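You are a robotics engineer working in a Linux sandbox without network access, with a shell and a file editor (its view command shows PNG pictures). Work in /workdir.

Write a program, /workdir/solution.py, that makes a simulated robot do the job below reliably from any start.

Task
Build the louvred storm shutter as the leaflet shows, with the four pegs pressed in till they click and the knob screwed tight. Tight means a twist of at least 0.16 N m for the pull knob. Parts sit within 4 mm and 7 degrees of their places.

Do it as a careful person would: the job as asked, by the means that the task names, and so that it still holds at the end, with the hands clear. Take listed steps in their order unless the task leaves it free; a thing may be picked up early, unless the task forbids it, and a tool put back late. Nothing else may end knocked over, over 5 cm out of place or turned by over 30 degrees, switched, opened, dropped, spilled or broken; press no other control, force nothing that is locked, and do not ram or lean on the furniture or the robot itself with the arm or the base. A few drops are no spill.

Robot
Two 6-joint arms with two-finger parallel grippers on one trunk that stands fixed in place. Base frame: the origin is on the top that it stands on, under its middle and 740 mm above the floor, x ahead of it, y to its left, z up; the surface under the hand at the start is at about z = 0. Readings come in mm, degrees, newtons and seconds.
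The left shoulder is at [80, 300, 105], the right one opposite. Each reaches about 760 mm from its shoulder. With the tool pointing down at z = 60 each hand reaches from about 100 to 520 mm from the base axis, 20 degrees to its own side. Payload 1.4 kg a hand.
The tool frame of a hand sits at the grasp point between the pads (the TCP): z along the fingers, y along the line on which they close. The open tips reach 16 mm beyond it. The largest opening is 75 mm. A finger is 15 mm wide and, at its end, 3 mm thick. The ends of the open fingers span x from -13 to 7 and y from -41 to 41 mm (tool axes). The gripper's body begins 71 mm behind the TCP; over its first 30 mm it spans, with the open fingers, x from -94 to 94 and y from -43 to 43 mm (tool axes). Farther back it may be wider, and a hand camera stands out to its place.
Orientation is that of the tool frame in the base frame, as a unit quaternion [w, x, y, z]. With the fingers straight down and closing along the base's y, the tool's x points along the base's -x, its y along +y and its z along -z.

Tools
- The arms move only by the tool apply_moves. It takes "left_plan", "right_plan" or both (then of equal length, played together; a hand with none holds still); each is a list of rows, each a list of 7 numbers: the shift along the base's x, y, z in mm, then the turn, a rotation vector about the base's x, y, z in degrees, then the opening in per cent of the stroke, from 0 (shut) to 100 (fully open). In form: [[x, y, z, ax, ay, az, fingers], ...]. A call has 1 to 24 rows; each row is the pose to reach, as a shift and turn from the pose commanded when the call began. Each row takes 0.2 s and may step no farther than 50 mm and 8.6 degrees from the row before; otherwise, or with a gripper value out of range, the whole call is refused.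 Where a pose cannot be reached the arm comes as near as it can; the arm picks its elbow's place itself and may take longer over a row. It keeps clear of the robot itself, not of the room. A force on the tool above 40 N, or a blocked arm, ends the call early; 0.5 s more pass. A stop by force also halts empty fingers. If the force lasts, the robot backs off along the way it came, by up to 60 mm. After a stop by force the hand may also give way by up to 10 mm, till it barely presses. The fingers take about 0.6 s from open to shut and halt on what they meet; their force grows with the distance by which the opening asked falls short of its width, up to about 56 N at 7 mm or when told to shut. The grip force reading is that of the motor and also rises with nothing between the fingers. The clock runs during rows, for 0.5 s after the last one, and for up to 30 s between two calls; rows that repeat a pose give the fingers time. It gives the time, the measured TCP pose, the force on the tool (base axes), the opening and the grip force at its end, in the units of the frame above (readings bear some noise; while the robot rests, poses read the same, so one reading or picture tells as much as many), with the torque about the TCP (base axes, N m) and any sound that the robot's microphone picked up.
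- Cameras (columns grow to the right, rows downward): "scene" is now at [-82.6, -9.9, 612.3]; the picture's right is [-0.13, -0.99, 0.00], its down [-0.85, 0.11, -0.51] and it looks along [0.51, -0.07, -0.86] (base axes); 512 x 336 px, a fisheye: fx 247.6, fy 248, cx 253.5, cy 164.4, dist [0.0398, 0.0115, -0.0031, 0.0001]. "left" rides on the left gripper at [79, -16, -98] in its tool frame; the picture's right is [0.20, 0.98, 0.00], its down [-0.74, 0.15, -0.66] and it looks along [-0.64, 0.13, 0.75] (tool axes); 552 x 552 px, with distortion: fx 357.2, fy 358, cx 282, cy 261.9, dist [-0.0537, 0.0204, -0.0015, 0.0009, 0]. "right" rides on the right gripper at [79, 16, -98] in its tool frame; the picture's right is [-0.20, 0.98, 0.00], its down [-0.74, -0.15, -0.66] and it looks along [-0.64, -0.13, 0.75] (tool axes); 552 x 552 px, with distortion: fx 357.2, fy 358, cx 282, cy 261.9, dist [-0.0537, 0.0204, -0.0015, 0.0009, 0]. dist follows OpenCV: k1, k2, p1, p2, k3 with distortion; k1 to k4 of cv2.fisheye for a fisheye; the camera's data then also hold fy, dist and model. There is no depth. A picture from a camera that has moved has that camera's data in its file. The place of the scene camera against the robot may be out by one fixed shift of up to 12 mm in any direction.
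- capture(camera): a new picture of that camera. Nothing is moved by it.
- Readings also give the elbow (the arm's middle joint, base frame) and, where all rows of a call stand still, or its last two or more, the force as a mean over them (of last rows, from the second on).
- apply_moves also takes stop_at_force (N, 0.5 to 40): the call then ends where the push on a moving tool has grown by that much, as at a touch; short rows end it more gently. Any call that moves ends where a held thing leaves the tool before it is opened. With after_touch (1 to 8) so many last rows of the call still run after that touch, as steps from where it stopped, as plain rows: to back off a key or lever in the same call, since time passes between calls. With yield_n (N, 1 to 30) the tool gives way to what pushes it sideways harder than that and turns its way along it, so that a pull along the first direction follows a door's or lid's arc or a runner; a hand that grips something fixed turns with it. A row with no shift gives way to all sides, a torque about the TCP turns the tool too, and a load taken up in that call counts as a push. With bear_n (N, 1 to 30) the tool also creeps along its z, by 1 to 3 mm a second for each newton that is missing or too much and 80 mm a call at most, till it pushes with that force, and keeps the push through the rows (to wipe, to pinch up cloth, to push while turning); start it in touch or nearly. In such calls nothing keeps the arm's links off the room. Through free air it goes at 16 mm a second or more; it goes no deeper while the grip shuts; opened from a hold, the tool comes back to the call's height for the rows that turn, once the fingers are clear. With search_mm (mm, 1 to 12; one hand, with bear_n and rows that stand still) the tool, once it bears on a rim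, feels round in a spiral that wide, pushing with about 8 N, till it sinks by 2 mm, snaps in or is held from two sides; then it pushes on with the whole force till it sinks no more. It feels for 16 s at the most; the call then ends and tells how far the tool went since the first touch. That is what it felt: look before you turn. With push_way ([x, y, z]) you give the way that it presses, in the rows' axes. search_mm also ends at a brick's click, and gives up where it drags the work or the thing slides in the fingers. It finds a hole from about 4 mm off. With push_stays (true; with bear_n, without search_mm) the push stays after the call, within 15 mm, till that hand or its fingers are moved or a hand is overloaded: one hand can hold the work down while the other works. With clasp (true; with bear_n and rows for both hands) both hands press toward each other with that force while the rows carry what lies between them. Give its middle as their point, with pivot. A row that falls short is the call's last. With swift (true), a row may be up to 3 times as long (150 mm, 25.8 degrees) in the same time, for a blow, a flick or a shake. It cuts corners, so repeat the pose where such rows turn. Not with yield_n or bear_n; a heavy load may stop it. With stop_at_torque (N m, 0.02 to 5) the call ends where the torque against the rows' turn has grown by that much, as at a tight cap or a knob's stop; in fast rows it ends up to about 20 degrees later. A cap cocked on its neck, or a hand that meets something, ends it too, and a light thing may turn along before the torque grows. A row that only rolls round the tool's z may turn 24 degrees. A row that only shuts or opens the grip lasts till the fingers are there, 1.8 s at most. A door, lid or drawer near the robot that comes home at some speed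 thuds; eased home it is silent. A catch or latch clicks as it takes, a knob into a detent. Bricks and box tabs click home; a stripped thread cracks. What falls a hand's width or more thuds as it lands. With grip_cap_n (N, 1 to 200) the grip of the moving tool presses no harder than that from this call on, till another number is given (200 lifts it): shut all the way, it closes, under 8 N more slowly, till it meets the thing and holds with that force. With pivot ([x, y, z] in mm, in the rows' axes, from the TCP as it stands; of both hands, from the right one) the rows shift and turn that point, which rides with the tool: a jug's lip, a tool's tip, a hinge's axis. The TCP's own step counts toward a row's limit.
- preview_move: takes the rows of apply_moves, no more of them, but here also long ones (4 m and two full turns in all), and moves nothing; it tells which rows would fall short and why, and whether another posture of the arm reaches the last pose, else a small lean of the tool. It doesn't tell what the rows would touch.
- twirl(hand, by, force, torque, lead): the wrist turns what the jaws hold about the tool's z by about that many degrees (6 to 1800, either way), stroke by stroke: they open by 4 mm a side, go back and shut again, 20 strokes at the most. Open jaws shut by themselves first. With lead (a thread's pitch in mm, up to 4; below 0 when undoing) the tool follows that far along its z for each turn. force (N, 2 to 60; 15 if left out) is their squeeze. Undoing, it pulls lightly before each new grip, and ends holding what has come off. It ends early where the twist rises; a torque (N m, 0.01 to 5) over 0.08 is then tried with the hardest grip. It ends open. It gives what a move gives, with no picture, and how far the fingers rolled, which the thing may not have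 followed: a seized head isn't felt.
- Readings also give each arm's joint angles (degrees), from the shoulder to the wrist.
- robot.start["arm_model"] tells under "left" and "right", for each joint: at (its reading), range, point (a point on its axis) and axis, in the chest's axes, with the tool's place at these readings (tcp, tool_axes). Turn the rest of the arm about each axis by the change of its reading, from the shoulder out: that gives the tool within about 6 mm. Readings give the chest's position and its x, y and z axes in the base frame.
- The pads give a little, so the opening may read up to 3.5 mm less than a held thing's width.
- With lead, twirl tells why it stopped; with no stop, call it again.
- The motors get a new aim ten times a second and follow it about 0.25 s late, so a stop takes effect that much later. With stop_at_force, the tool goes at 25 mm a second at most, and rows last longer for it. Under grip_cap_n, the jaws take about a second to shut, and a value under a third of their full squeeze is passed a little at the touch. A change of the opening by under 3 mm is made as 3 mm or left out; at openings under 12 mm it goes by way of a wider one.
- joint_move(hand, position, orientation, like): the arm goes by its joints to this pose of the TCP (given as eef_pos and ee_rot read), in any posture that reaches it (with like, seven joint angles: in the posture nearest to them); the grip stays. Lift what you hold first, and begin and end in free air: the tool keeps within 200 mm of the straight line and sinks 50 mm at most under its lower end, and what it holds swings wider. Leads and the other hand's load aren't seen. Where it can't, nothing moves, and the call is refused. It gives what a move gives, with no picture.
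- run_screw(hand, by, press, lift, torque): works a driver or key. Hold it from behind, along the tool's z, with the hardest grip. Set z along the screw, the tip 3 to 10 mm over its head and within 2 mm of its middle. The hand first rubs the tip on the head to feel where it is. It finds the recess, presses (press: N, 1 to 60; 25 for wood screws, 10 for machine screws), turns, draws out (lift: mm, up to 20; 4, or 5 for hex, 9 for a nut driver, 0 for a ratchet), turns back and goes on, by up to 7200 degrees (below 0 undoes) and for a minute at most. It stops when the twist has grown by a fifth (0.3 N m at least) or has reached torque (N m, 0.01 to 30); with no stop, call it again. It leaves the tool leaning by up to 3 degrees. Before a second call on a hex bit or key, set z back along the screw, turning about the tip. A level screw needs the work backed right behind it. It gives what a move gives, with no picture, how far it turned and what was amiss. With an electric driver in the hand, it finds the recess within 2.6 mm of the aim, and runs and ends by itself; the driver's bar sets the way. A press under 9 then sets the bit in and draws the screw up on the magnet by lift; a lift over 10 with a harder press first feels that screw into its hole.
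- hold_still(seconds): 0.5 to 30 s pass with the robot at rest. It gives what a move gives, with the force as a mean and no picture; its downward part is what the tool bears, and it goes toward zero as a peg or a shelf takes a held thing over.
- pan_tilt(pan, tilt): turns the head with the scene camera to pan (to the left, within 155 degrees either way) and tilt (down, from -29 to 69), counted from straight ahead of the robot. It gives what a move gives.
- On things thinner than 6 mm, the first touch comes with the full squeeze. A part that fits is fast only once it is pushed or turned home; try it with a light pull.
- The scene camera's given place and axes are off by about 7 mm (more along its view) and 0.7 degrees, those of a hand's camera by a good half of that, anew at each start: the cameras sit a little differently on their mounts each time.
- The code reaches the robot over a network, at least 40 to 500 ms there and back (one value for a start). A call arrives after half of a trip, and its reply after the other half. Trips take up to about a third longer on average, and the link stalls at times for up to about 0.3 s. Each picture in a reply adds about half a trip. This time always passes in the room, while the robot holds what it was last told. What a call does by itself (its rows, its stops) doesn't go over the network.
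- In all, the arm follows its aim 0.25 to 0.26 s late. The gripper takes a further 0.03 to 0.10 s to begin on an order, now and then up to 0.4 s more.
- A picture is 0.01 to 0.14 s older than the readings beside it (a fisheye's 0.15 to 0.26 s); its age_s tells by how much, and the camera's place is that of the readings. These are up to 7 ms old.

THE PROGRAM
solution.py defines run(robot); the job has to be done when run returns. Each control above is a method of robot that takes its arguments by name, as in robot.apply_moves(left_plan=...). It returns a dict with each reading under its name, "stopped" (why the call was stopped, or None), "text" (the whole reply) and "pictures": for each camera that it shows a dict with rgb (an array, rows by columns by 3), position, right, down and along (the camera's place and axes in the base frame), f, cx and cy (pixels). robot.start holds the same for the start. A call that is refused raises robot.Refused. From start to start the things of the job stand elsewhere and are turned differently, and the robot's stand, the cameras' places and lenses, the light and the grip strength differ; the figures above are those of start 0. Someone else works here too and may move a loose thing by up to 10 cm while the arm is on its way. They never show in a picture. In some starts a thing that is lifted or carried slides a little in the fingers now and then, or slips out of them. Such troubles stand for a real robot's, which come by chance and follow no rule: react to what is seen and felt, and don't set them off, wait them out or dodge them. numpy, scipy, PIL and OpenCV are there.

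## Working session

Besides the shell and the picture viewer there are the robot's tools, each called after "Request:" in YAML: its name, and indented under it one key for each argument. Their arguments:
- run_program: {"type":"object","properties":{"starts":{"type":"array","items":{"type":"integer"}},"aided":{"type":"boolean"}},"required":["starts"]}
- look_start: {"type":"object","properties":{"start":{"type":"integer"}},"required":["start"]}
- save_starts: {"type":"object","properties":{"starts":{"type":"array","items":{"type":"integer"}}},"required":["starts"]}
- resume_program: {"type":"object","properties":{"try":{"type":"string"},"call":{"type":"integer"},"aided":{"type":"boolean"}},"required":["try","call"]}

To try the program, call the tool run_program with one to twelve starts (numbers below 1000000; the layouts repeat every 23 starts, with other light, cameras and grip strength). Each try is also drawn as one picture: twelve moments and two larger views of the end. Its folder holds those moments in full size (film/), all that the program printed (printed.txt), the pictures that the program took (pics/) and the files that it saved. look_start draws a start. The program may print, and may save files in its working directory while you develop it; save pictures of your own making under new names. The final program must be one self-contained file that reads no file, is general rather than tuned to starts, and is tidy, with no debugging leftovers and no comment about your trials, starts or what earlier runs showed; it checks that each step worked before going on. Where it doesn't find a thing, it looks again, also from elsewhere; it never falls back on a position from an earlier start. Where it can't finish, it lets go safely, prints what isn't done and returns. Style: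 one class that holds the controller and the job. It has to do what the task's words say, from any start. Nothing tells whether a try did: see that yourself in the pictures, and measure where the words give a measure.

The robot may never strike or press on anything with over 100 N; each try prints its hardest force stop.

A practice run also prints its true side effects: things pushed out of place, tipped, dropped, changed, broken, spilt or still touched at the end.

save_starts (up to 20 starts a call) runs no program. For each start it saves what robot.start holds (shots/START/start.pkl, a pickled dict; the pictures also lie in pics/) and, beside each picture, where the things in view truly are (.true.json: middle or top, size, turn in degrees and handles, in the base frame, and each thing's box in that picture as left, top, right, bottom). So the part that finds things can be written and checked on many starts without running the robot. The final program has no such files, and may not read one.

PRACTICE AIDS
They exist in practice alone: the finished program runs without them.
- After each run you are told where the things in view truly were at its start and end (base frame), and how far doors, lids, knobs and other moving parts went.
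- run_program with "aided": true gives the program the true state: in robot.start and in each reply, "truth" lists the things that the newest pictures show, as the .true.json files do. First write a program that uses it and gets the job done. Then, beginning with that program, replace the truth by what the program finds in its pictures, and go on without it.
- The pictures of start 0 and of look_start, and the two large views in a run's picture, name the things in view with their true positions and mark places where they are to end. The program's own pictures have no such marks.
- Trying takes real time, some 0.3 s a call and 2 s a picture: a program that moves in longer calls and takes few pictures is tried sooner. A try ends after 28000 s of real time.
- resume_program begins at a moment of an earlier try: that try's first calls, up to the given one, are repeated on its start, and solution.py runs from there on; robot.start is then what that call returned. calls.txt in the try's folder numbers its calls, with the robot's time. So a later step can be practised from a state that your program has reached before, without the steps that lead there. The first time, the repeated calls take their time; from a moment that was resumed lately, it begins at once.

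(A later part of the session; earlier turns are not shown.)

```bash
cd /workdir/dev; cat p3_things.py p4_arm.py
```

```text
# ---------------------------------------------------------------- the parts and the gripper

RAIL_TOP, COMB_TOP, COMB_FLOOR, STUD_TOP = 49.4, 41.6, 6.3, 59.0
SLOT_PITCH, SLOT_LEAN = 34.0, 40.0
KNOB_GRIP, TIGHT = 12.0, 0.28
PEG_HOLES = [np.array([89.25 * a, 136.2 * b, COMB_TOP]) for a in (1, -1) for b in (1, -1)]
CAMERA_MOUNT = pose_of([78.6, 16.3, -97.9], [-0.203, 0.9792, 0], [-0.6432, -0.1333, 0.754])


def frame_solids():
    """The frame, its origin on the bench under its middle, its left end towards y."""
    def wall(slot, outline):
        return [(y - SLOT_PITCH * slot, z) for y, z in outline]

    upper = [(121.3, COMB_FLOOR - 0.01), (95.8, 36.7), (94.1, COMB_TOP)]
    lower = [(111.9, COMB_FLOOR - 0.01), (84.3, 39.2), (78.6, COMB_TOP)]
    teeth = [upper + [(149, 6), (149, COMB_TOP)], wall(6, lower) + [(-149, 6), (-149, COMB_TOP)]]
    teeth += [wall(slot, lower) + wall(slot + 1, upper) for slot in range(6)]
    solids = []
    for s in (1, -1):
        comb = [s * 78.3, s * 101]
        solids += [box([s * 100.4, s * 115], [-170, 170], [0, RAIL_TOP]),
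                   box([-115, 115], [s * 148.5, s * 170], [0, RAIL_TOP]), box(comb, [-149, 149], [0, COMB_FLOOR])]
        solids += [prism(tooth, comb) for tooth in teeth]
    return solids


def gripper_solids(hand, width):
    """Fingers, carriage and body in the tool's frame; the left gripper mirrors the right one."""
    waist = [[-28.4, 0.8, -11.8], [6.7, 0.75, -11.8], [6.7, 7.5, -11.8], [-22.4, 4.8, -11.8]]
    tip = waist + [[6.7, 0, 15], [-4.2, 0, 15], [6.7, 2.8, 15], [-4.2, 2.8, 15], [-17, 0.05, 1]]
    solids = [box([-20, 6.7], np.array([-23.1, 35.4]) - width / 2, [-64, -70]), box([-94, 0], [-44, 37], [-70.8, -100])]
    for s, thick, top in ((1, 26.1, -62.2), (-1, 23.1, -65)):
        root = waist + [[6.7, 22.9, -48.6], [6.7, thick, -56.6], [6.7, thick, top], [6.7, 4.1, top],
                        [-62.3, 3.15, -48.8], [-72.3, 4.65, top], [-30, thick - 2, top]]
        solids += [(np.array(piece) + Y * width / 2) * [1, s, 1] for piece in (tip, root)]
    return [solid * [1, -SIDE[hand], 1] for solid in solids]


def nominal_mount(hand):
    return CAMERA_MOUNT if hand == "right" else np.diag([1, -1, 1, 1.0]) @ CAMERA_MOUNT @ np.diag([-1, 1, 1, 1.0])


TIP_CORNERS = np.array([[6.7, 0, 15], [-4.2, 0, 15], [-17, 0, 1]])
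PAD = np.array([0, 0, 9.0])


class Grasp:
    """A way to hold a part: the tool's pose in the part's frame, the width held, and what speaks against it."""

    def __init__(self, pose, width, cost=0.0, final=True):
        self.pose, self.width, self.cost, self.final = pose, width, cost, final
        self.opening = width + 18


def pinches(spot, down, along, depth, width, pitches, best=0, cost=0.0, final=False):
    """Grasps that reach depth beyond spot, the camera towards along and raised by each pitch.

    Only a final grasp serves to put the part in its seat; the others serve to turn it or pass it on.
    """
    grasps = []
    for pitch in pitches:
        c, s = math.cos(math.radians(pitch)), math.sin(math.radians(pitch))
        T = pose_of(spot, along * c - down * s, down * c + along * s) @ shift(-PAD)
        T = shift(down * (depth - ((apply(T, TIP_CORNERS) - spot) @ down).max())) @ T
        grasps.append(Grasp(T, width, cost + (pitch - best) ** 2 / 500, final))
    return grasps


class Kind(Shape):
    """A kind of thing to be found: how many there are, and the poses in which one can lie on the bench.

    A part also has the turns that leave it looking the same, and its grasps.
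    """

    def __init__(self, name, count, colour, solids, rests=(np.eye(4),), turns=(np.eye(4),), grasps=(), **options):
        super().__init__(colour, solids, **options)
        self.name, self.count, self.turns, self.grasps = name, count, np.array(turns), grasps
        self.rests = [shift(-Z * apply(T, self.corners)[:, 2].min()) @ T for T in rests]
        self.round = len(turns) > 4


FLIPS, ROLLS = [np.eye(4), turn(X * 180), turn(Y * 180), turn(Z * 180)], fan(Z, range(0, 360, 15))
FRAME = Kind("frame", 1, "teal", frame_solids(), step=4.0, holes=[(hole, 4.4, 1) for hole in PEG_HOLES])
SLAT = Kind("slat", 7, "white", [box([-98.5, 98.5], [-3, 3], [-20.5, 20.5])], [turn(X * 90)], FLIPS,
            pinches(np.array([43.5, 0, 20.5]), -Z, X, 16, 6, range(-50, 31, 10), -5, final=True)
            + pinches(np.array([18, 0, 20.5]), -Z, X, 16, 6, range(-20, 21, 10), cost=2.5, final=True)
            + pinches(np.array([-20, 0, 20.5]), -Z, X, 16, 6, range(-20, 21, 20), cost=2.5)
            + pinches(np.array([43.5, 3, 0]), -Y, X, 5, 41, range(-45, 31, 15)))
STRIP = Kind("cover strip", 2, "yellow", [box([-147, 147], [-10.2, 10.2], [-6.1, 6.1])], fan(X, (0, 90)), FLIPS,
             pinches(np.array([85, 0, 6]), -Z, X, 5.5, 20, range(-30, 31, 10), final=True)
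             + pinches(np.array([45, 0, 6]), -Z, X, 10, 20, range(-45, 31, 15))
             + pinches(np.array([45, 10, 0]), -Y, X, 14, 12, range(-45, 31, 15))
             + pinches(np.array([132, 0, 6]), -Z, X, 10, 20, (-48, -35, -20, 0, 20), -20, cost=2)
             + pinches(np.array([132, 10, 0]), -Y, X, 14, 12, (-48, -35, -20, 0, 20), -20, cost=2)
             + [Grasp(turn(X * slant) @ grasp.pose, 21, 4, False) for slant in (-16, 16) for x in (45, 132)
                for grasp in pinches(np.array([x, 0, 6]), -Z, X, 7.5, 20, (-35, -15))],
             holes=[(np.array([x, 0, 6.1 * up]), 4.5, up) for x in (-136.2, 136.2) for up in (1, -1)])
PEG = Kind("peg", 4, "brown", [lathe([(8, -7.6), (8, 5), (5.5, 8)]), lathe([(2.6, -33), (4, -29.3), (4, -7)])],
           fan(Y, (-90, 180)), ROLLS,
           pinches(np.array([8, 0, -1]), -X, -Z, 15, 16, (30, 35), 35, final=True)
           + pinches(np.array([8, 0, -1]), -X, Z, 15, 16, (-40, -44, -48), -40, final=True)
           + pinches(np.array([8, 0, -1]), -X, -Z, 15, 16, (-48, *range(-40, 21, 10)))
           + pinches(np.array([8, 0, -1]), -X, Z, 15, 16, range(-30, 31, 10))
           + pinches(np.array([8, 0, -12.5]), -X, Y, 15, 41, (-48, *range(-40, 31, 10)), cost=1.5)
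           + pinches(np.array([8, 0, -12.5]), -X, -Y, 15, 41, (-48, *range(-40, 31, 10)), cost=1.5)
           + pinches(np.array([8, 0, -27]), -X, -Z, 15, 8, (-49,), cost=3),
           step=1.5, enough=12)
KNOB = Kind("knob", 1, "yellow", [lathe([(14, -0.2), (14, 10), (8.6, 14)]), lathe([(9, -14), (9, 0.5)])],
            fan(Y, (0, -90, 180)), ROLLS,
            pinches(np.array([0, 0, 5]), -Z, X, 7, 28, (0,), final=True)
            + pinches(np.array([0, 0, 5]), -Z, X, 10, 28, (-51, -48, *range(-45, 46, 10)), cost=0.3)
            + pinches(np.array([0, 0, 5]), Z, X, 7.5, 28, range(-45, 41, 15), cost=0.3),
            step=1.5, enough=15)
PARTS = SLAT, STRIP, PEG, KNOB
RACK_SLOTS = [shift([0, 31 * n, 28.5]) for n in range(-3, 4)]
RACK = Kind("rack of slats", 1, "white", [apply(slot, SLAT.corners) for slot in RACK_SLOTS], step=4.0)
RACK.rests = [np.eye(4)]
BLOCK = Kind("peg block", 1, "pale", [box([-95, 95], [-25, 25], [0, 22])])
REST = Kind("rest", 1, "pale", [box([x - 8, x + 8], [-50, 50], [0, 14]) for x in (-90, 90)]
            + [box([-90, 90], [-8, 8], [0, 10])])
LEAFLET = Shape("white", [box([-215, 215], [-5, 120], [0, 312])], 1000.0)
HOLDER = Shape("pale", [box([-70, 70], [-111, 111], [0, 22])])
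BATTENS = Shape("pale", [box([s * 115, s * 131], [-95, 95], [0, 20]) for s in (1, -1)]
                + [box([-65, 65], [s * 170, s * 186], [0, 20]) for s in (1, -1)], 100.0)
STUD = Shape("dark", [box([-4, 4], [155, 163], [RAIL_TOP, STUD_TOP])])
WALL = Shape("wood", [box([-900, 900], [-100, 0], [0, 900])], 1000.0)
TRUNK = Shape("dark", [box([-120, 40], [-58, 58], [0, 700])]
              + [box([5, 115], [y - 55, y + 55], [0, 88]) for y in (-300, 300)], 100.0)

CELL = 2.0
MAP = np.stack(np.meshgrid(np.arange(-80, 780, CELL), np.arange(-1100, 1100, CELL), 0, indexing="ij"), -1)[:, :, 0]


# ---------------------------------------------------------------- what is known of an arm and of the room

FINGER_BALLS = np.array(
    [[x, r, z, r] for x, z, r in (
        (5.3, 13.6, 1.4), (1.2, 13.6, 1.4), (-3.4, 13.6, 1.4), (4.6, 7, 2.1), (-2, 7, 2.1), (-9, 7, 1.8), (4, 0, 2.7),
        (-6, 0, 2.5), (-15, 0, 2), (3.3, -9, 3.5), (-10, -9, 3.1), (-22.5, -9, 2.8), (1.2, -20, 5.5), (-14, -20, 4.5),
        (-31, -21, 4), (-1.5, -32, 8), (-22, -32, 6), (-44, -35, 5.5), (-4.5, -46, 11), (-28, -46, 9), (-57, -45, 7),
        (-6, -58, 13), (-35, -58, 11), (-71, -54, 9))] + [[-89, y, -57, 5] for y in (7, 18)])
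BODY_BALLS = np.array([[x, y, -87, 17] for x in (-16, -47, -78) for y in (-28, 0, 28)]
                      + [[-44, 0, z, 38] for z in (-118, -145, -172)]
                      + [[15, 4, -117, 11], [48, 10, -112, 11], [86, 17, -107, 19]], float)
TOOL_BALLS = 2 * len(FINGER_BALLS) + len(BODY_BALLS)
LINK_BALLS = [(4, 3, 0.5, 36), (4, 3, 1, 38), (3, 2, 0.2, 34), (3, 2, 0.4, 34), (3, 2, 0.6, 36), (3, 2, 0.8, 42),
              (3, 2, 1, 50), (2, 1, 0.25, 42), (2, 1, 0.5, 40), (2, 1, 0.75, 40), (2, 1, 1, 48)]


def gravity_torques(hand, q):
    """The torque (N m) that the arm's weight puts on each joint."""
    T, points, axes = arm_chain(hand, q)
    centres = np.vstack([(points[1:4] + points[2:5]) / 2, points[4], apply(T, [0, 0, -110])])
    weights = np.triu(np.ones((6, 5)), -1) * [1.2, 1.0, 0.45, 0.4, 0.9] * -9.81e-3
    moments = weights @ centres - weights.sum(1)[:, None] * points
    return (cross(moments, Z) * axes).sum(1)


def tool_balls(hand, width, T):
    """Balls (x, y, z, radius) that fill the gripper at the pose T."""
    finger = FINGER_BALLS + [0, width / 2, 0, 0]
    balls = np.vstack([finger, finger * [1, -1, 1, 1], BODY_BALLS * [1, -SIDE[hand], 1, 1]])
    balls[:, :3] = apply(T, balls[:, :3])
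    return balls


def steepest(T):
    """The steepest way up for a tool at T in the plane of its pads."""
    return unit(Z - T[:3, 1] * T[2, 1])


def between(balls, others):
    """The least gap between two sets of balls."""
    return float((cdist(balls[:, :3], others[:, :3]) - balls[:, 3:] - others[:, 3]).min())


class Thing:
    """Something on the bench: its shape, where it is taken to be, and whether a hand's camera saw it there."""

    def __init__(self, shape, pose):
        self.shape, self.pose, self.sure = shape, pose, False

    def lowest(self):
        return apply(self.pose, self.shape.corners)[:, 2].min()

    def bounds(self):
        return apply(self.pose, self.shape.boxes.reshape(-1, 3))

    def doubt(self, mm):
        """The covariance of its pose if its points may be off by about so much, but not off the bench."""
        squares = self.shape.corners ** 2
        levers = np.sqrt((squares.sum(1)[:, None] - squares).max(0))
        doubt = spread(self.pose, mm, np.degrees(0.6 * mm / levers))
        if self.lowest() < 1.5 and self.shape.round:
            doubt[2, 2] = 0.1
        return doubt


class Arm:
    """An arm's readings, command and load, with running estimates of its friction and of its errors.

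    The errors are the state of a Kalman filter, six numbers each: joint offsets, a share of them that
    changes with posture, the joints' give under gravity, the step of the base and the step of the tool.
    """
    SPREADS = np.array([[1.5] * 6, [0.12] * 6, [0.01, 0.08, 0.08, 0.25, 0.3, 0.1], [10, 10, 5, 1, 1, 1],
                        [1, 1, 1, 0.3, 0.3, 0.3]])
    FRICTION = np.array([0.46, 0.45, 1.0, 1.45, 1.25, 1.0])
    SAG = np.array([0, -0.17, -0.17, 0, 0, 0])
    STIFFNESS = np.array([80.0, 80.0, 80.0, 10.0, 10.0, 10.0])
    BACKLASH = np.array([0.18, 0.06, 0.04, 0.06, 0.08, 0.06])

    def __init__(self, hand):
        self.hand, self.mount = hand, nominal_mount(hand)
        self.errors, self.doubt = np.zeros((5, 6)), np.diag(self.SPREADS.ravel() ** 2)
        self.errors[2, 3:5] = 0.55
        self.base = self.tool = np.eye(4)
        self.q = self.aim = self.load = self.hold = self.grasp = None
        self.way, self.extra_lag = np.zeros(6), np.zeros((2, 6))
        self.width = self.opening = 75.0
        self.aim_known, self.barred, self.views = False, [], []

    def read(self, q, width):
        moved = np.abs(q - (q if self.q is None else self.q)).sum()
        if moved > 0.3:
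            keep = np.ones((5, 6))
            keep[1] = 0.8 * math.exp(-moved / 60)
            self.errors *= keep
            self.doubt *= np.outer(keep, keep)
            self.doubt += np.diag(((1 - keep ** 2) * self.SPREADS ** 2).ravel())
        self.q, self.width = q, width
        self.carry()

    def carry(self):
        if self.load:
            self.load.pose = self.pose() @ self.hold

    def bend(self, q):
        offset, drift, give = self.errors[:3]
        return offset + drift + give * gravity_torques(self.hand, q + offset) - self.BACKLASH * self.way

    def pose(self):
        return self.base @ forward(self.hand, self.q + self.bend(self.q)) @ self.tool

    def joints(self, T, rough=False):
        """The readings at which the tool truly has this pose; rough ones can be had for an array of poses."""
        q = joints_for(self.hand, inverse(self.base) @ T @ inverse(self.tool))
        return q - (self.errors[0] if rough or np.isnan(q).any() else self.bend(q - self.errors[0]))

    def slopes(self, point):
        """The step, about this point, that the tool makes for one unit of each error."""
        T = self.pose()
        J = jacobian(self.hand, self.q + self.errors[0])
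        return carried(point - T[:3, 3]) @ np.hstack([
            J, J, J * gravity_torques(self.hand, self.q), carried(T[:3, 3] - arm_base(self.hand)),
            np.kron(np.eye(2), T[:3, :3])])

    def correct(self, change):
        self.errors += change.reshape(5, 6)
        self.base = nudged(shift(arm_base(self.hand)), self.errors[3]) @ shift(-arm_base(self.hand))
        self.tool = nudged(np.eye(4), self.errors[4])
        self.carry()

    def lag(self, q, way):
        """By how much each joint's command has to lead it when it turns that way."""
        friction = self.FRICTION + [0, 0.115 * abs(gravity_torques(self.hand, q)[1]), 0, 0, 0, 0]
        return self.SAG + way * (friction + np.where(way > 0, *self.extra_lag))

    def learn_lag(self, goal, moving):
        short = np.clip((goal - self.q) * self.way, -0.4, 0.4) * moving
        self.extra_lag += 0.55 * short * np.array([self.way > 0, self.way < 0])
        self.extra_lag = np.clip(self.extra_lag, -0.6 * self.FRICTION, 0.9 * self.FRICTION)

    def balls(self, q, width, load=None):
        """Balls (x, y, z, radius) that fill the gripper, the arm and, last, the load (shape, pose in hand)."""
        T, points, _ = arm_chain(self.hand, q + self.errors[0] + self.errors[1])
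        balls = [tool_balls(self.hand, width, T @ self.tool),
                 [[*(points[a] + (points[b] - points[a]) * f), r] for a, b, f, r in LINK_BALLS]]
        if load:
            outline = apply(T @ self.tool @ load[1], load[0].points[::1 + len(load[0].points) // 30])
            balls.append(np.column_stack([outline, np.zeros(len(outline))]))
        balls = np.vstack(balls)
        balls[:, :3] = apply(self.base, balls[:, :3])
        return balls

    def cargo(self):
        return self.load and (self.load.shape, self.hold)


class Room:
    """The obstacles that one arm has to mind: boxes round things, the bench, and balls of the other arm."""

    def __init__(self, arm, things, balls=None):
        boxes = [(inverse(thing.pose), low, high) for thing in things for low, high in thing.shape.boxes]
        self.axes = np.vstack([T[:3, :3] for T, _, _ in boxes]).T
        self.middles = np.concatenate([(low + high) / 2 - T[:3, 3] for T, low, high in boxes])
        self.halves = np.concatenate([(high - low) / 2 for _, low, high in boxes])
        self.arm, self.other = arm, balls

    def distances(self, points):
        """From each point to the nearest box; below zero within one."""
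        beyond = (np.abs(points @ self.axes - self.middles) - self.halves).reshape(len(points), -1, 3)
        return (np.sqrt((np.maximum(beyond, 0) ** 2).sum(2)) + np.minimum(beyond.max(2), 0)).min(1)

    def clearance(self, q, width, load=None):
        """The least gap round the arm at these joint angles; the fingertips may brush the bench."""
        balls = self.arm.balls(q, width, load)
        arm_end = TOOL_BALLS + len(LINK_BALLS)
        own, moving = balls[arm_end - 3:arm_end], np.delete(balls, range(TOOL_BALLS, arm_end), 0)
        free = np.delete(balls, [arm_end - 2, arm_end - 1], 0)
        heights, fingers = free[:, 2] - free[:, 3], 2 * len(FINGER_BALLS)
        gap = min((self.distances(free[:, :3]) - free[:, 3]).min(), 4 * (heights[:fingers].min() + 2),
                  heights[fingers:].min(), between(moving, own) - 20)
        return gap if self.other is None else min(gap, between(balls, self.other) - 12)
```

```bash
cd /workdir/dev; cat p5_motion.py
```

```text
# ---------------------------------------------------------------- the controller and the job

class Setback(Exception):
    """A step did not work out; the job takes stock and has another go."""


class Place:
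    """Where a part is taken or let go, with its equivalent poses there."""

    def __init__(self, kind, pose):
        if kind.round and abs(pose[2, 2]) < 0.9:
            pose = pose_of(pose[:3, 3], Z, pose[:3, 2] * [1, 1, 0])
        elif kind.round:
            pose = pose_of(pose[:3, 3], X, pose[2, 2] * Z)
        self.kind, self.pose, self.poses = kind, pose, pose @ kind.turns

    def away(self, T):
        """The shift by which a tool at T lifts the part away: a slat out of its slot, others backwards too."""
        return 60 * steepest(T) if self.kind is SLAT else 30 * (Z - T[:3, 2])


class Seat(Place):
    """Where a part belongs (home); it is let go so many millimetres short of that."""

    def __init__(self, name, kind, home, up, short, lift):
        super().__init__(kind, shift(up * short) @ home)
        self.name, self.home, self.up, self.lift, self.part, self.done = name, home, up, lift, None, False

    def away(self, T):
        return self.up * self.lift

    def misfit(self):
        """The step from home to where its part is, in the axes of the part."""
        pose = max(inverse(self.home) @ self.part.pose @ self.kind.turns, key=np.trace)
        step = gap(np.eye(4), pose)
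        return step * [1, 1, 1, 1, 1, not self.kind.round]


class ShutterBuilder:
    """Finds the parts, moves the arms and builds the shutter."""

    def __init__(self, robot):
        self.robot, self.random = robot, np.random.default_rng(0)
        self.arms = [Arm(hand) for hand in HANDS]
        self.things, self.seats = [Thing(TRUNK, np.eye(4))], []
        self.frame, self.bench, self.last_seen = None, np.ones(MAP.shape[:2], bool), {}
        self.balances, self.grippers, self.slots, self.dropped = {}, {}, [], set()
        self.pans, self.scene_error, self.clicked = itertools.cycle((0, -20, 15)), 0.0, False
        self.take_readings(robot.start)

    # ------------------------------------------------------------ moving

    def take_readings(self, reply):
        for arm in self.arms:
            arm.read(np.delete(reply[arm.hand + "_joint angles"], 2), reply[arm.hand + "_width"])
        self.clicked |= "snap" in reply["text"] or "click" in reply["text"]
        return reply

    def other(self, arm):
        return self.arms[arm is self.arms[0]]

    def reset_aim(self, arm):
        """Makes the arm's command known exactly, by sending it to where it is."""
        arm.aim = forward(arm.hand, arm.q + arm.lag(arm.q, np.zeros(6)))
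        x, y, z, w = Rotation.from_matrix(arm.aim[:3, :3]).as_quat().tolist()
        try:
            self.take_readings(self.robot.joint_move(hand=arm.hand, position=arm.aim[:3, 3].tolist(),
                                                     orientation=[w, x, y, z], like=np.insert(arm.q, 2, 0).tolist()))
            arm.aim_known = True
        except self.robot.Refused:
            pass

    def play(self, arm, aims, **options):
        """Commands these joint angles, one set a row, and gives the last reply."""
        poses = [forward(arm.hand, q) for q in aims]
        while poses:
            steps = [gap(arm.aim, T) for T in poses[:24]]
            steps = list(itertools.takewhile(lambda step: length(step[3:]) < 110, steps))
            rows = [[*step.tolist(), arm.opening / 0.75] for step in steps]
            reply = self.take_readings(self.robot.apply_moves(**{arm.hand + "_plan": rows}, **options))
            arm.aim, poses = poses[len(rows) - 1], poses[len(rows):]
            if reply["stopped"] or "out of reach" in reply["text"]:
                arm.aim, arm.aim_known = forward(arm.hand, arm.q), False
                arm.barred.append(arm.q)
                raise Setback(f"the {arm.hand} arm was stopped: {reply['stopped'] or 'out of reach'}")
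        return reply

    def sweep(self, arm, aims, pace=1.0, **options):
        """Eases the command along these joint angles; at pace 1 the rows are as long as they may be."""
        aims = [joints_for(arm.hand, arm.aim), *aims]
        fine = np.vstack([aims[0]] + [np.linspace(a, b, int(np.abs(b - a).max() / 2) + 2)[1:]
                                      for a, b in zip(aims, aims[1:])])
        poses = [forward(arm.hand, q) for q in fine]
        sizes = [max(length(step[:3]) / 44, length(step[3:]) / 7) for step in map(gap, poses, poses[1:])]
        progress = np.cumsum([0, *np.maximum(sizes, np.abs(np.diff(fine, axis=0)).max(1) / 9) + 1e-6])
        t = np.linspace(0, 1, math.ceil(1.5 * progress[-1] / pace) + 1)[1:]
        at = progress[-1] * np.append(t * t * (3 - 2 * t), 1)
        return self.play(arm, np.column_stack([np.interp(at, progress, column) for column in fine.T]), **options)

    def follow(self, arm, path, pace=1.0, free=True):
        """Takes the joints through the path, each one commanded ahead by its friction."""
        aims, last = [], arm.q
        lead = joints_for(arm.hand, arm.aim) - arm.q
        for q in path:
            moving = np.abs(q - last) > 0.07
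            arm.way = np.where(moving, np.sign(q - last), arm.way)
            lead, last = np.where(moving, arm.lag(q, arm.way), lead), np.where(moving, q, last)
            aims.append(last + lead)
        reply = self.sweep(arm, aims, pace)
        if free:
            arm.learn_lag(path[-1], moving)
        return reply

    def glide(self, arm, goal, pace=0.3, free=True):
        """Takes the tool along a straight line."""
        start = arm.pose()
        step = gap(start, goal)
        count = math.ceil(max(length(step[:3]) / 4, length(step[3:]) / 1.5, 1))
        path = [arm.joints(nudged(start, step * (n + 1) / count)) for n in range(count)]
        if min(map(joint_room, path)) < min(1.0, joint_room(arm.q) - 1):
            raise Setback(f"the {arm.hand} arm cannot reach")
        return self.follow(arm, path, pace, free)

    def rise(self, arm, step):
        self.glide(arm, shift(step) @ arm.pose(), 0.4, free=False)

    def settle(self, arm, goal, tolerance=0.8):
        """Brings the tool to within so many millimetres of the goal; a degree counts as three of them."""
        for _ in range(6):
            step = gap(arm.pose(), goal)
            if max(length(step[:3]), 3 * length(step[3:])) < tolerance:
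                return True
            self.glide(arm, goal, 0.5)
        return False

    def grip(self, arm, opening, **options):
        """Sets the fingers' opening (mm), with the joints' commands slack so that the arm stays put."""
        arm.opening = opening
        self.play(arm, [arm.q + arm.lag(arm.q, np.zeros(6))] * 4, **options)

    # ------------------------------------------------------------ finding ways

    def room(self, arm, without=(), alone=False):
        loads = [each.load for each in self.arms]
        other = self.other(arm)
        balls = None if alone else other.balls(other.q, other.width, other.cargo())
        return Room(arm, [thing for thing in self.things if thing not in loads and thing not in without], balls)

    def route(self, arm, goal, room):
        """Joint angles that lead to the goal well clear of everything, or None."""
        width, load, ends = arm.opening if not arm.load else arm.width, arm.cargo(), (arm.q, goal)
        tight = [(forward(arm.hand, q)[:3, 3], room.clearance(q, width, load)) for q in ends]
        weights = np.array([1.0, 1.0, 0.8, 0.45, 0.4, 0.3])

        def clear(a, b):
            for q in np.linspace(a, b, int(np.abs((b - a) * weights).sum() / 2.5) + 2)[1:]:
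                place = forward(arm.hand, q)[:3, 3]
                if joint_room(q) < min(4, joint_room(a), joint_room(b)) - 0.5:
                    return False
                eased = [(length(place - end), end[2], clearance) for end, clearance in tight]
                if place[2] < min(110, *(z + 0.3 * far - 6 for far, z, _ in eased)):
                    return False
                if room.clearance(q, width, load) < min(30, *(gap + 0.15 * far - 4 for far, _, gap in eased)):
                    return False
            return True

        nodes = [*ends] + [q - np.array(lift) for q in ends
                           for lift in ([0, 7, 0, 0, 0, 0], [0, 18, 0, -8, 0, 0], [0, 35, -8, -20, 0, 0])]
        nodes += [np.array([q[0], -40, 115, 65, 90, roll]) for q in ends for roll in (arm.q[5], goal[5])]
        for _ in range(30):
            nodes.append(arm.q + (goal - arm.q) * self.random.uniform(size=6)
                         + self.random.normal([0, -20, 0, 0, 0, 0], [15, 15, 20, 20, 20, 20]))
        nodes = np.array(nodes[:2] + [q for q in nodes[2:] if joint_room(q) > 4])
        costs = cdist(nodes * weights, nodes * weights) + 3
        path = cheapest_path(costs, lambda a, b: costs[a, b] if clear(nodes[a], nodes[b]) else math.inf, 300)
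        return None if path is None else nodes[path[1:]]

    def travel(self, arm, goal, together=False):
        """Takes the arm to these joint angles; the other arm makes way unless the two work together."""
        if joint_room(goal) < 1:
            raise Setback(f"the {arm.hand} arm cannot reach")
        if not together:
            self.make_way(arm, np.linspace(arm.q, goal, 5)[1:])
        path = self.route(arm, goal, self.room(arm))
        if path is None and not together:
            self.park(self.other(arm), [arm.q, goal])
            path = self.route(arm, goal, self.room(arm))
        if path is None:
            raise Setback(f"the {arm.hand} arm finds no free way")
        self.follow(arm, path, free=arm.aim_known)
        if not arm.aim_known:
            self.reset_aim(arm)

    def apart(self, arm, postures, other_q):
        """The least distance between the arm in these postures and the other arm in that one."""
        other = self.other(arm)
        mine = np.vstack([arm.balls(q, arm.width, arm.cargo()) for q in postures])
        return between(mine, other.balls(other_q, other.width, other.cargo()))

    def make_way(self, arm, postures):
        if self.apart(arm, postures, self.other(arm).q) < 100:
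            self.park(self.other(arm), [arm.q, *postures])

    def park(self, arm, postures=()):
        """Folds the arm up, out of the way of the other one in these postures."""
        for azimuth in (0, -35, -70, 35):
            goal = np.array([azimuth, -40, 115, 65, 90, 0.0])
            if not len(postures) or self.apart(self.other(arm), postures, goal) > 100:
                path = self.route(arm, goal, self.room(arm))
                if path is not None:
                    self.follow(arm, path)
                    return

    def ease(self, arm, tools):
        """For an array of tool poses: how awkward they are by the joints' limits and the bench alone; inf if barred."""
        q = arm.joints(tools, rough=True)
        body = tool_balls(arm.hand, 30, np.eye(4))
        body = body[body[:, 2] < -50]
        height = (tools[..., 2, :3] @ body[:, :3].T + tools[..., 2, 3:] - body[:, 3]).min(-1)
        slack = np.where((height > 0) & (tools[..., 2, 2] < 0), joint_room(q), 0)
        return np.where(slack > 4, 15 / np.maximum(slack, 1) + (q[..., 5] / 150) ** 2, np.inf)

    def effort(self, arm, room, T, aways, width):
        """How awkward it is to work at the tool pose T and to leave by these shifts; inf where it cannot be done."""
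        tools = np.array([shift(away) @ T for away in (np.zeros(3), *aways)])
        awkward = self.ease(arm, tools).max()
        if awkward == math.inf:
            return math.inf
        postures = arm.joints(tools, rough=True)
        clearance = min(room.clearance(q, width) for q in postures)
        if clearance < -2:
            return math.inf
        barred = sum(6 * math.exp(-length(postures[0] - q) / 20) for q in arm.barred)
        return awkward + (2 / (1 + clearance) if clearance > 0 else 2 - 3 * clearance) + barred
```

```bash
cd /workdir/dev; cat p6_seeing.py
```

```text
    # ------------------------------------------------------------ measuring with the hands' cameras

    def gripper(self, arm):
        key = arm.hand, round(arm.width)
        if key not in self.grippers:
            self.grippers[key] = Shape("dark", gripper_solids(*key), 2.0)
        return self.grippers[key]

    def photograph(self, arm):
        data = self.robot.capture(camera=arm.hand)["pictures"][arm.hand]
        picture = Picture(data, arm.pose() @ arm.mount, self.balances.get(arm.hand))
        self.balances[arm.hand] = picture.balance
        return picture

    def find_mount(self, arm, picture):
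        """Places the camera on its gripper by the fingers' outline, the camera's place being the better known."""
        mount = picture.pose = nominal_mount(arm.hand)
        lever = carried(-mount[:3, 3])
        doubt = lever @ spread(mount, 4, 0.3) @ lever.T
        starts = np.vstack([np.zeros(3), 6 * np.eye(3), -6 * np.eye(3)])
        fits = [picture.fit(self.gripper(arm), np.eye(4), doubt, reach=30, start=shift(s)) for s in starts]
        best = max(fits, key=lambda fit: fit.count)
        best = picture.fit(self.gripper(arm), np.eye(4), doubt, reach=6, start=best.pose)
        arm.mount = inverse(best.pose) @ mount
        picture.pose = arm.pose() @ arm.mount
        return best.count > 80

    def screens(self, picture, thing):
        """The shapes and poses of whatever may hide a part of the thing."""
        eye, near = picture.pose[:3, 3], []
        sight = unit(thing.pose[:3, 3] - eye)
        for each in self.things:
            to = each.pose[:3, 3] - eye
            if (each is not thing and each.shape not in (TRUNK, WALL, HOLDER, REST)
                    and length(cross(to, sight)) < each.shape.radius + thing.shape.radius):
                near.append((each.shape, each.pose))
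        return near + [(self.gripper(arm), arm.pose()) for arm in self.arms]

    def best_fit(self, picture, thing, doubt, tries=16):
        """Fits the thing from its pose and, while that is poor, from others that the doubt allows."""
        others, scale = self.screens(picture, thing), [1, 1, 1] + [thing.shape.radius / 80] * 3
        mm = math.sqrt(np.linalg.eigvalsh(doubt * np.outer(scale, scale))[-1])
        pixels = mm * picture.K[0, 0] / length(thing.pose[:3, 3] - picture.pose[:3, 3])
        reach = min(max(2.5 * pixels, 7.0), 30.0)
        fit = picture.fit(thing.shape, thing.pose, doubt, others, reach)
        for _ in range(min(int(pixels / 1.5), tries)):
            if fit.share > 0.8 and fit.count > thing.shape.enough:
                break
            start = nudged(thing.pose, self.random.multivariate_normal(np.zeros(6), doubt))
            fit = max(fit, picture.fit(thing.shape, thing.pose, doubt, others, reach, start), key=Fit.worth)
        return fit

    def measure(self, arm, picture, thing, doubt, share=0.55):
        """Fits the thing in a hand's picture, and divides the correction between it and the arm's errors.

        doubt is the covariance of the thing's own pose. Gives the fit, or None if the thing is not there.
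        """
        slopes = arm.slopes(thing.pose[:3, 3]) * (thing is not arm.load)
        total = slopes @ arm.doubt @ slopes.T + doubt
        fit = self.best_fit(picture, thing, total)
        if thing.shape in (SLAT, STRIP) and fit.ends < 0.6:
            along, others = np.append(thing.pose[:3, 0], np.zeros(3)), self.screens(picture, thing)
            slack = np.outer(along, along) * 15 ** 2
            slid = max((picture.fit(thing.shape, thing.pose, total + slack, others, 12, nudged(fit.pose, along * mm))
                        for mm in (-27, -18, -11, -5, 5, 11, 18, 27)), key=Fit.worth)
            if slid.ends > max(fit.ends + 0.2, 0.45) and slid.worth() > fit.worth():
                fit, doubt, total = slid, doubt + slack, total + slack
        if fit.share < share or fit.count < thing.shape.enough:
            return None
        seen = inverse(picture.pose) @ fit.pose
        for _ in range(2):
            pull = np.linalg.solve(total, gap(thing.pose, picture.pose @ seen))
            if thing is not self.frame:
                thing.pose, thing.sure = nudged(thing.pose, doubt @ pull), True
            for each in self.arms:
                if each.load is thing:
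                    each.hold = inverse(each.pose()) @ thing.pose
            arm.correct(-arm.doubt @ slopes.T @ pull)
            picture.pose = arm.pose() @ arm.mount
        gain = fit.evidence @ np.linalg.inv(np.eye(6) + total @ fit.evidence)
        arm.doubt -= arm.doubt @ slopes.T @ gain @ slopes @ arm.doubt
        arm.doubt = (arm.doubt + arm.doubt.T) / 2
        return fit

    def see_frame(self, arm, picture):
        return self.measure(arm, picture, self.frame, spread(self.frame.pose, 0.15, 0.04))

    def see_load(self, arm, picture):
        """Measures how the load sits in the fingers, between whose pads it can slide and turn."""
        T = arm.pose()
        lever = carried(arm.load.pose[:3, 3] - apply(T, PAD))
        for loose in (1, 4):
            doubt = lever @ spread(T, [2 * loose, 0.3, 2 * loose], [0.6 * loose ** 2, 2 * loose, 0.4]) @ lever.T
            if self.measure(arm, picture, arm.load, doubt):
                return
        raise Setback(f"the {arm.hand} camera does not make out the {arm.load.shape.name} in the hand")

    def viewpoint(self, arm, points, distance, avoid=()):
        """Joint angles from which the hand's camera has a free view of the points, or None."""
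        point = points.mean(0)
        camera = [shift(-Z * distance * far) @ turn(Y * 20) @ shift(-arm.mount[:3, 3]) for far in (1.0, 1.3, 1.7)]
        tools = combined(shift(point), fan(Z, range(0, 360, 30)), fan(Y, (-5, -20, -35, -50, -65)), DOWN,
                         fan(Z, range(0, 360, 45)), camera)
        postures, cameras = arm.joints(tools, rough=True), tools @ arm.mount
        sights, local = point - cameras[:, :3, 3], (points - cameras[:, None, :3, 3]) @ cameras[:, :3, :3]
        far, outside = np.linalg.norm(sights, axis=1), np.abs(local[..., :2] / local[..., 2:] + [0, 0.35]) - [0.65, 0.3]
        costs = (4 * far / distance + 4 * sights[:, 2] / far + np.linalg.norm(postures - arm.q, axis=1) / 100
                 + 10 * np.maximum(outside, 0).max((1, 2)))
        for used in avoid:
            costs += 3 * np.exp(-np.linalg.norm(postures - used, axis=1) / 50)
        usable, room = np.flatnonzero(joint_room(postures) > 8), self.room(arm, alone=True)
        big = [thing for thing in self.things if thing.shape in (LEAFLET, TRUNK, FRAME)]
        for n in usable[np.argsort(costs[usable])][:200]:
            if (all(thing.shape.hit(thing.pose, point - sights[n], sights[n:n + 1] / far[n])[0][0] > far[n] - 3
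                    for thing in big) and room.clearance(postures[n], arm.width, arm.cargo()) > 35):
                return postures[n]
        return None

    def calibrate(self, arm):
        """Learns the camera's mount and the arm's errors from several views of the frame."""
        used, good, mounted = [], 0, False
        for distance in (300, 230, 260, 200, 330, 280, 240):
            goal = self.viewpoint(arm, self.frame.pose[None, :3, 3] + RAIL_TOP * Z, distance, used)
            if goal is None:
                continue
            used.append(goal)
            self.travel(arm, goal)
            picture = self.photograph(arm)
            mounted = mounted or self.find_mount(arm, picture)
            good += mounted and self.see_frame(arm, picture) is not None
            if good == 3:
                return
        raise Setback(f"the {arm.hand} camera does not make out the frame")

    # ------------------------------------------------------------ finding things

    def all_of(self, kind):
        return [thing for thing in self.things if thing.shape is kind]

    def loose(self, kind):
        """The known parts of a kind that are neither in their seats nor in a hand."""
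        taken = [seat.part for seat in self.seats] + [arm.load for arm in self.arms]
        return [part for part in self.all_of(kind) if part not in taken]

    def forget(self, part):
        self.things.remove(part)
        self.last_seen[part.shape] = part.pose[:3, 3]

    def on_frame(self, point):
        return (np.abs(apply(inverse(self.frame.pose), point)[:2]) < [120, 175]).all()

    def plan_view(self, picture, colour, level):
        """A map of how surely the cells at this height show the colour where no known thing accounts for it."""
        cells, eye = MAP + level * Z, picture.pose[:3, 3]
        pixels = picture.project(cells)
        shown = picture.shows(pixels, 1) & self.bench & (np.linalg.norm(cells - eye, axis=2) < 3 * (eye[2] - level))
        view = np.where(shown, picture.sample(picture.mask(colour), pixels), np.float32(0.15))
        marked = (view > 0.2) & (colour != "wood")
        balls = np.vstack([arm.balls(arm.q, arm.width)[0 if picture.fisheye else TOOL_BALLS:] for arm in self.arms])
        points, centres = cells[marked], balls[:, :3] - eye
        ahead = (points - eye) @ centres.T / np.linalg.norm(points - eye, axis=1)[:, None]
        covered = ((ahead > 0) & ((centres ** 2).sum(1) - ahead ** 2 < (balls[:, 3] + 3) ** 2)).any(1)
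        for thing in self.things:
            if thing.shape in (LEAFLET, TRUNK):
                covered |= picture.hidden(points, [(thing.shape, thing.pose)], 0, 12 if thing.shape is LEAFLET else 25)
            elif thing.shape.colour == colour:
                covered |= picture.hidden(points, [(thing.shape, thing.pose)], -200, 4)
        view[marked] *= ~covered
        return view

    def matches(self, view, kind, rest):
        """For each cell of the map: how well the kind's outline fits there at best, and at which heading."""
        scores, headings = np.zeros_like(view), np.zeros_like(view)
        x, y, wide, high = cv2.boundingRect(cv2.erode((view > 0.4).astype(np.uint8), np.ones((2, 2))))
        border = int(kind.radius / CELL / 2) + 10
        window = np.s_[max(y - border, 0):y + high + border, max(x - border, 0):x + wide + border]
        for yaw in np.arange(-90, 270 if kind is PEG else 90, max(2.5, 400 / kind.radius)) if wide else ():
            score = cv2.filter2D(view[window], -1, kind.footprint(turn(Z * yaw) @ rest, CELL))
            headings[window][score > scores[window]] = yaw
            scores[window] = np.maximum(scores[window], score)
        return scores, headings

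    def make_out(self, arm, picture, kind, place):
        """The part that a hand's picture shows at a place on the map, on the bench or on something; or None."""
        eye, spot, trials = picture.pose[:3, 3], place[:3, 3], []
        rise = (eye - spot) / (eye[2] - spot[2])
        for lift, yaw, rest in itertools.product((0, 14, RAIL_TOP), range(0, 360, 60 if kind is KNOB else 360), kind.rests):
            pose = turn(Z * (yaw + heading(place[:3, 0]))) @ rest
            pose[:3, 3] = spot + rise * (rest[2, 3] + lift - spot[2])
            thing = Thing(kind, pose)
            doubt = thing.doubt(4 if kind.round else 7)
            doubt[:3, :3] += np.outer(rise, rise) * (8 if lift else 1) ** 2
            fit = self.best_fit(picture, thing, doubt, 3)
            trials.append((fit.worth() * (0.9 if lift else 1), len(trials), thing, doubt, fit))
            if fit.share > 0.8 and fit.count > kind.enough:
                break
        thing, doubt, fit = max(trials)[2:]
        return thing if fit.share > 0.55 and self.measure(arm, picture, thing, doubt) else None

    def spot(self, picture, kind, arm=None):
        """Adds the missing things of a kind that a picture shows: roughly, or closely in one from the arm."""
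        if len(self.all_of(kind)) == kind.count:
            return
        rest = kind.rests[0]
        corners = apply(rest, kind.corners)
        level = rest[2, 3] if kind in PARTS else corners[:, 2].max()
        scores, headings = self.matches(self.plan_view(picture, "bright" if kind is RACK else kind.colour, level), kind, rest)
        for _ in range(kind.count + 3):
            cell = np.unravel_index(scores.argmax(), scores.shape)
            if scores[cell] < 0.27 or len(self.all_of(kind)) == kind.count:
                return
            place = shift(MAP[cell]) @ turn(Z * headings[cell])
            thing = self.make_out(arm, picture, kind, shift(level * Z) @ place) if arm else Thing(kind, place @ rest)
            local, margin = apply(inverse(place), MAP)[..., :2], 8 if arm else 20
            if thing is None:
                scores[np.linalg.norm(local, axis=2) < 4 + kind.radius / 6] = 0
            else:
                thing.score = scores[cell]
                scores[((local > corners.min(0)[:2] - margin) & (local < corners.max(0)[:2] + margin)).all(2)] = 0
                self.things.append(thing)

    def overview(self):
        """A picture of the whole bench from the scene camera, with the arms raised out of its way."""
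        for arm in self.arms:
            if self.frame is None:
                self.follow(arm, [arm.q - [0, 20 * (arm.q[1] > 0), 0, 0, 0, 0], RAISED])
            else:
                self.travel(arm, RAISED)
        self.robot.pan_tilt(pan=next(self.pans), tilt=56)
        self.robot.hold_still(seconds=0.5)
        data = self.robot.capture(camera="scene")["pictures"]["scene"]
        return Picture(data, pose_of(data["position"], data["right"], data["along"]))

    def find_room(self, picture):
        """Finds the bench's ends, with the wall at the right one, and the leaflet that stands at its back."""
        self.things, self.bench = self.things[:1], np.ones_like(self.bench)
        wood = self.plan_view(picture, "wood", 0)[(MAP[:, 0, 0] > 150) & (MAP[:, 0, 0] < 600)].mean(0)
        ends = MAP[0, np.convolve(wood > 0.5, np.ones(9), "same") > 4, 1]
        if len(ends) < 2:
            raise Setback("the bench is not to be seen")
        self.bench = (MAP[..., 1] > ends[0] + 10) & (MAP[..., 1] < ends[-1] - 10)
        self.things.append(Thing(WALL, shift(ends[0] * Y)))
        white = (self.plan_view(picture, "white", 0) > 0.5) & (MAP[..., 0] > 380)
        white = cv2.morphologyEx(white.astype(np.uint8), cv2.MORPH_OPEN, np.ones((5, 5)))
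        hulls = [cv2.convexHull(each) for each in cv2.findContours(white, cv2.RETR_EXTERNAL, cv2.CHAIN_APPROX_NONE)[0]]
        if hulls:
            columns, rows = cv2.approxPolyDP(max(hulls, key=cv2.contourArea), 5, True)[:, 0].T
            corners = MAP[rows, columns]
            a, b = max(zip(corners, np.roll(corners, -1, 0)), key=lambda edge: edge[1][1] - edge[0][1])
            if length(b - a) > 250:
                self.things.append(Thing(LEAFLET, pose_of((a + b) / 2, a - b, Z) @ turn(X * -30)))

    def find_frame(self, picture):
        """Places the frame on the bench, and gives by how much the camera has it too high."""
        self.spot(picture, FRAME)
        for frame in self.all_of(FRAME):
            rise = unit(picture.pose[:3, 3] - frame.pose[:3, 3])
            doubt = spread(frame.pose, 6, [0.5, 0.5, 3])
            doubt[:3, :3] += np.outer(rise, rise) * 15 ** 2
            fit = self.best_fit(picture, frame, doubt)
            if fit.share > 0.4:
                self.frame, frame.pose = frame, pose_of(fit.pose[:3, 3] * [1, 1, 0], fit.pose[:3, 0], Z)
                self.things += [Thing(BATTENS, frame.pose), Thing(STUD, frame.pose)]
                return fit.pose[2, 3]
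        raise Setback("the frame is not to be seen")

    def survey(self):
        """Finds the room, the frame and whatever else the scene camera shows."""
        picture = self.overview()
        if self.frame is None:
            self.find_room(picture)
            self.scene_error = self.find_frame(picture)
        picture.pose[2, 3] -= self.scene_error
        for kind in (STRIP, PEG, KNOB, BLOCK, REST) + (() if self.slots else (RACK,)):
            self.spot(picture, kind)

    def unpack(self, rack):
        """Takes note of the single slats in the rack and of their holder."""
        self.things.remove(rack)
        self.slots = [rack.pose @ slot for slot in RACK_SLOTS]
        self.things += [Thing(HOLDER, rack.pose)] + [Thing(SLAT, slot) for slot in self.slots]

    def face(self, points, distance):
        """Points a free hand's camera at the points, from a fresh side; gives that arm, or None."""
        for arm in sorted(self.arms, key=lambda arm: length(points.mean(0) - arm_base(arm.hand))):
            goal = None if arm.load else self.viewpoint(arm, points, distance, arm.views[-2:])
            if goal is not None:
                arm.views.append(goal)
                self.travel(arm, goal)
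                return arm
        return None

    def look_at(self, point, distance, target=None):
        """Looks at a point with a free hand's camera, and brings the things round it up to date."""
        arm = self.face(target.bounds() if target else point[None], distance)
        if arm is None:
            return
        picture = self.photograph(arm)
        self.see_frame(arm, picture)
        for thing in [thing for kind in (RACK, *PARTS, BLOCK, REST) for thing in self.loose(kind)]:
            middle = thing.pose[None, :3, 3]
            plain = (picture.shows(picture.project(middle), 60)[0] and length(middle - point) < 200
                     and not picture.hidden(middle + 5 * Z, self.screens(picture, thing), 12, 3)[0])
            if thing is target or plain and (thing.shape.round or thing.shape in (BLOCK, REST)):
                vague = thing.shape in (STRIP, PEG, KNOB) and not thing.sure
                if not vague and self.measure(arm, picture, thing, thing.doubt(3 if thing.sure else 8)):
                    if thing.shape is RACK:
                        self.unpack(thing)
                elif thing.shape not in (BLOCK, REST):
                    self.forget(thing)
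        for kind in PARTS if self.slots else PARTS[1:]:
            self.spot(picture, kind, arm)
        for slat in [Thing(SLAT, slot) for slot in self.slots]:
            if (len(self.all_of(SLAT)) < SLAT.count and all(length(gap(slat.pose, each.pose)[:3]) > 15 for each in self.all_of(SLAT))
                    and self.measure(arm, picture, slat, slat.doubt(3))):
                self.things.append(slat)

    def seek(self, kind):
        """Looks for a missing part: where one was last, then from above, then close up all over the bench."""
        known = len(self.loose(kind))
        points = [point + 10 * Z for point in MAP[60:380:95, 50::100][self.bench[60:380:95, 50::100]]]
        near = self.last_seen.get(kind, self.frame.pose[:3, 3] + 150 * X) * [1, 1, 0] + 10 * Z
        for point in [near, None, near + RAIL_TOP * Z, *sorted(points, key=lambda point: length(point - near))]:
            if point is None:
                self.survey()
            else:
                self.look_at(point, 280)
            if len(self.loose(kind)) > known:
                return
        raise Setback(f"a {kind.name} is nowhere to be seen")
```

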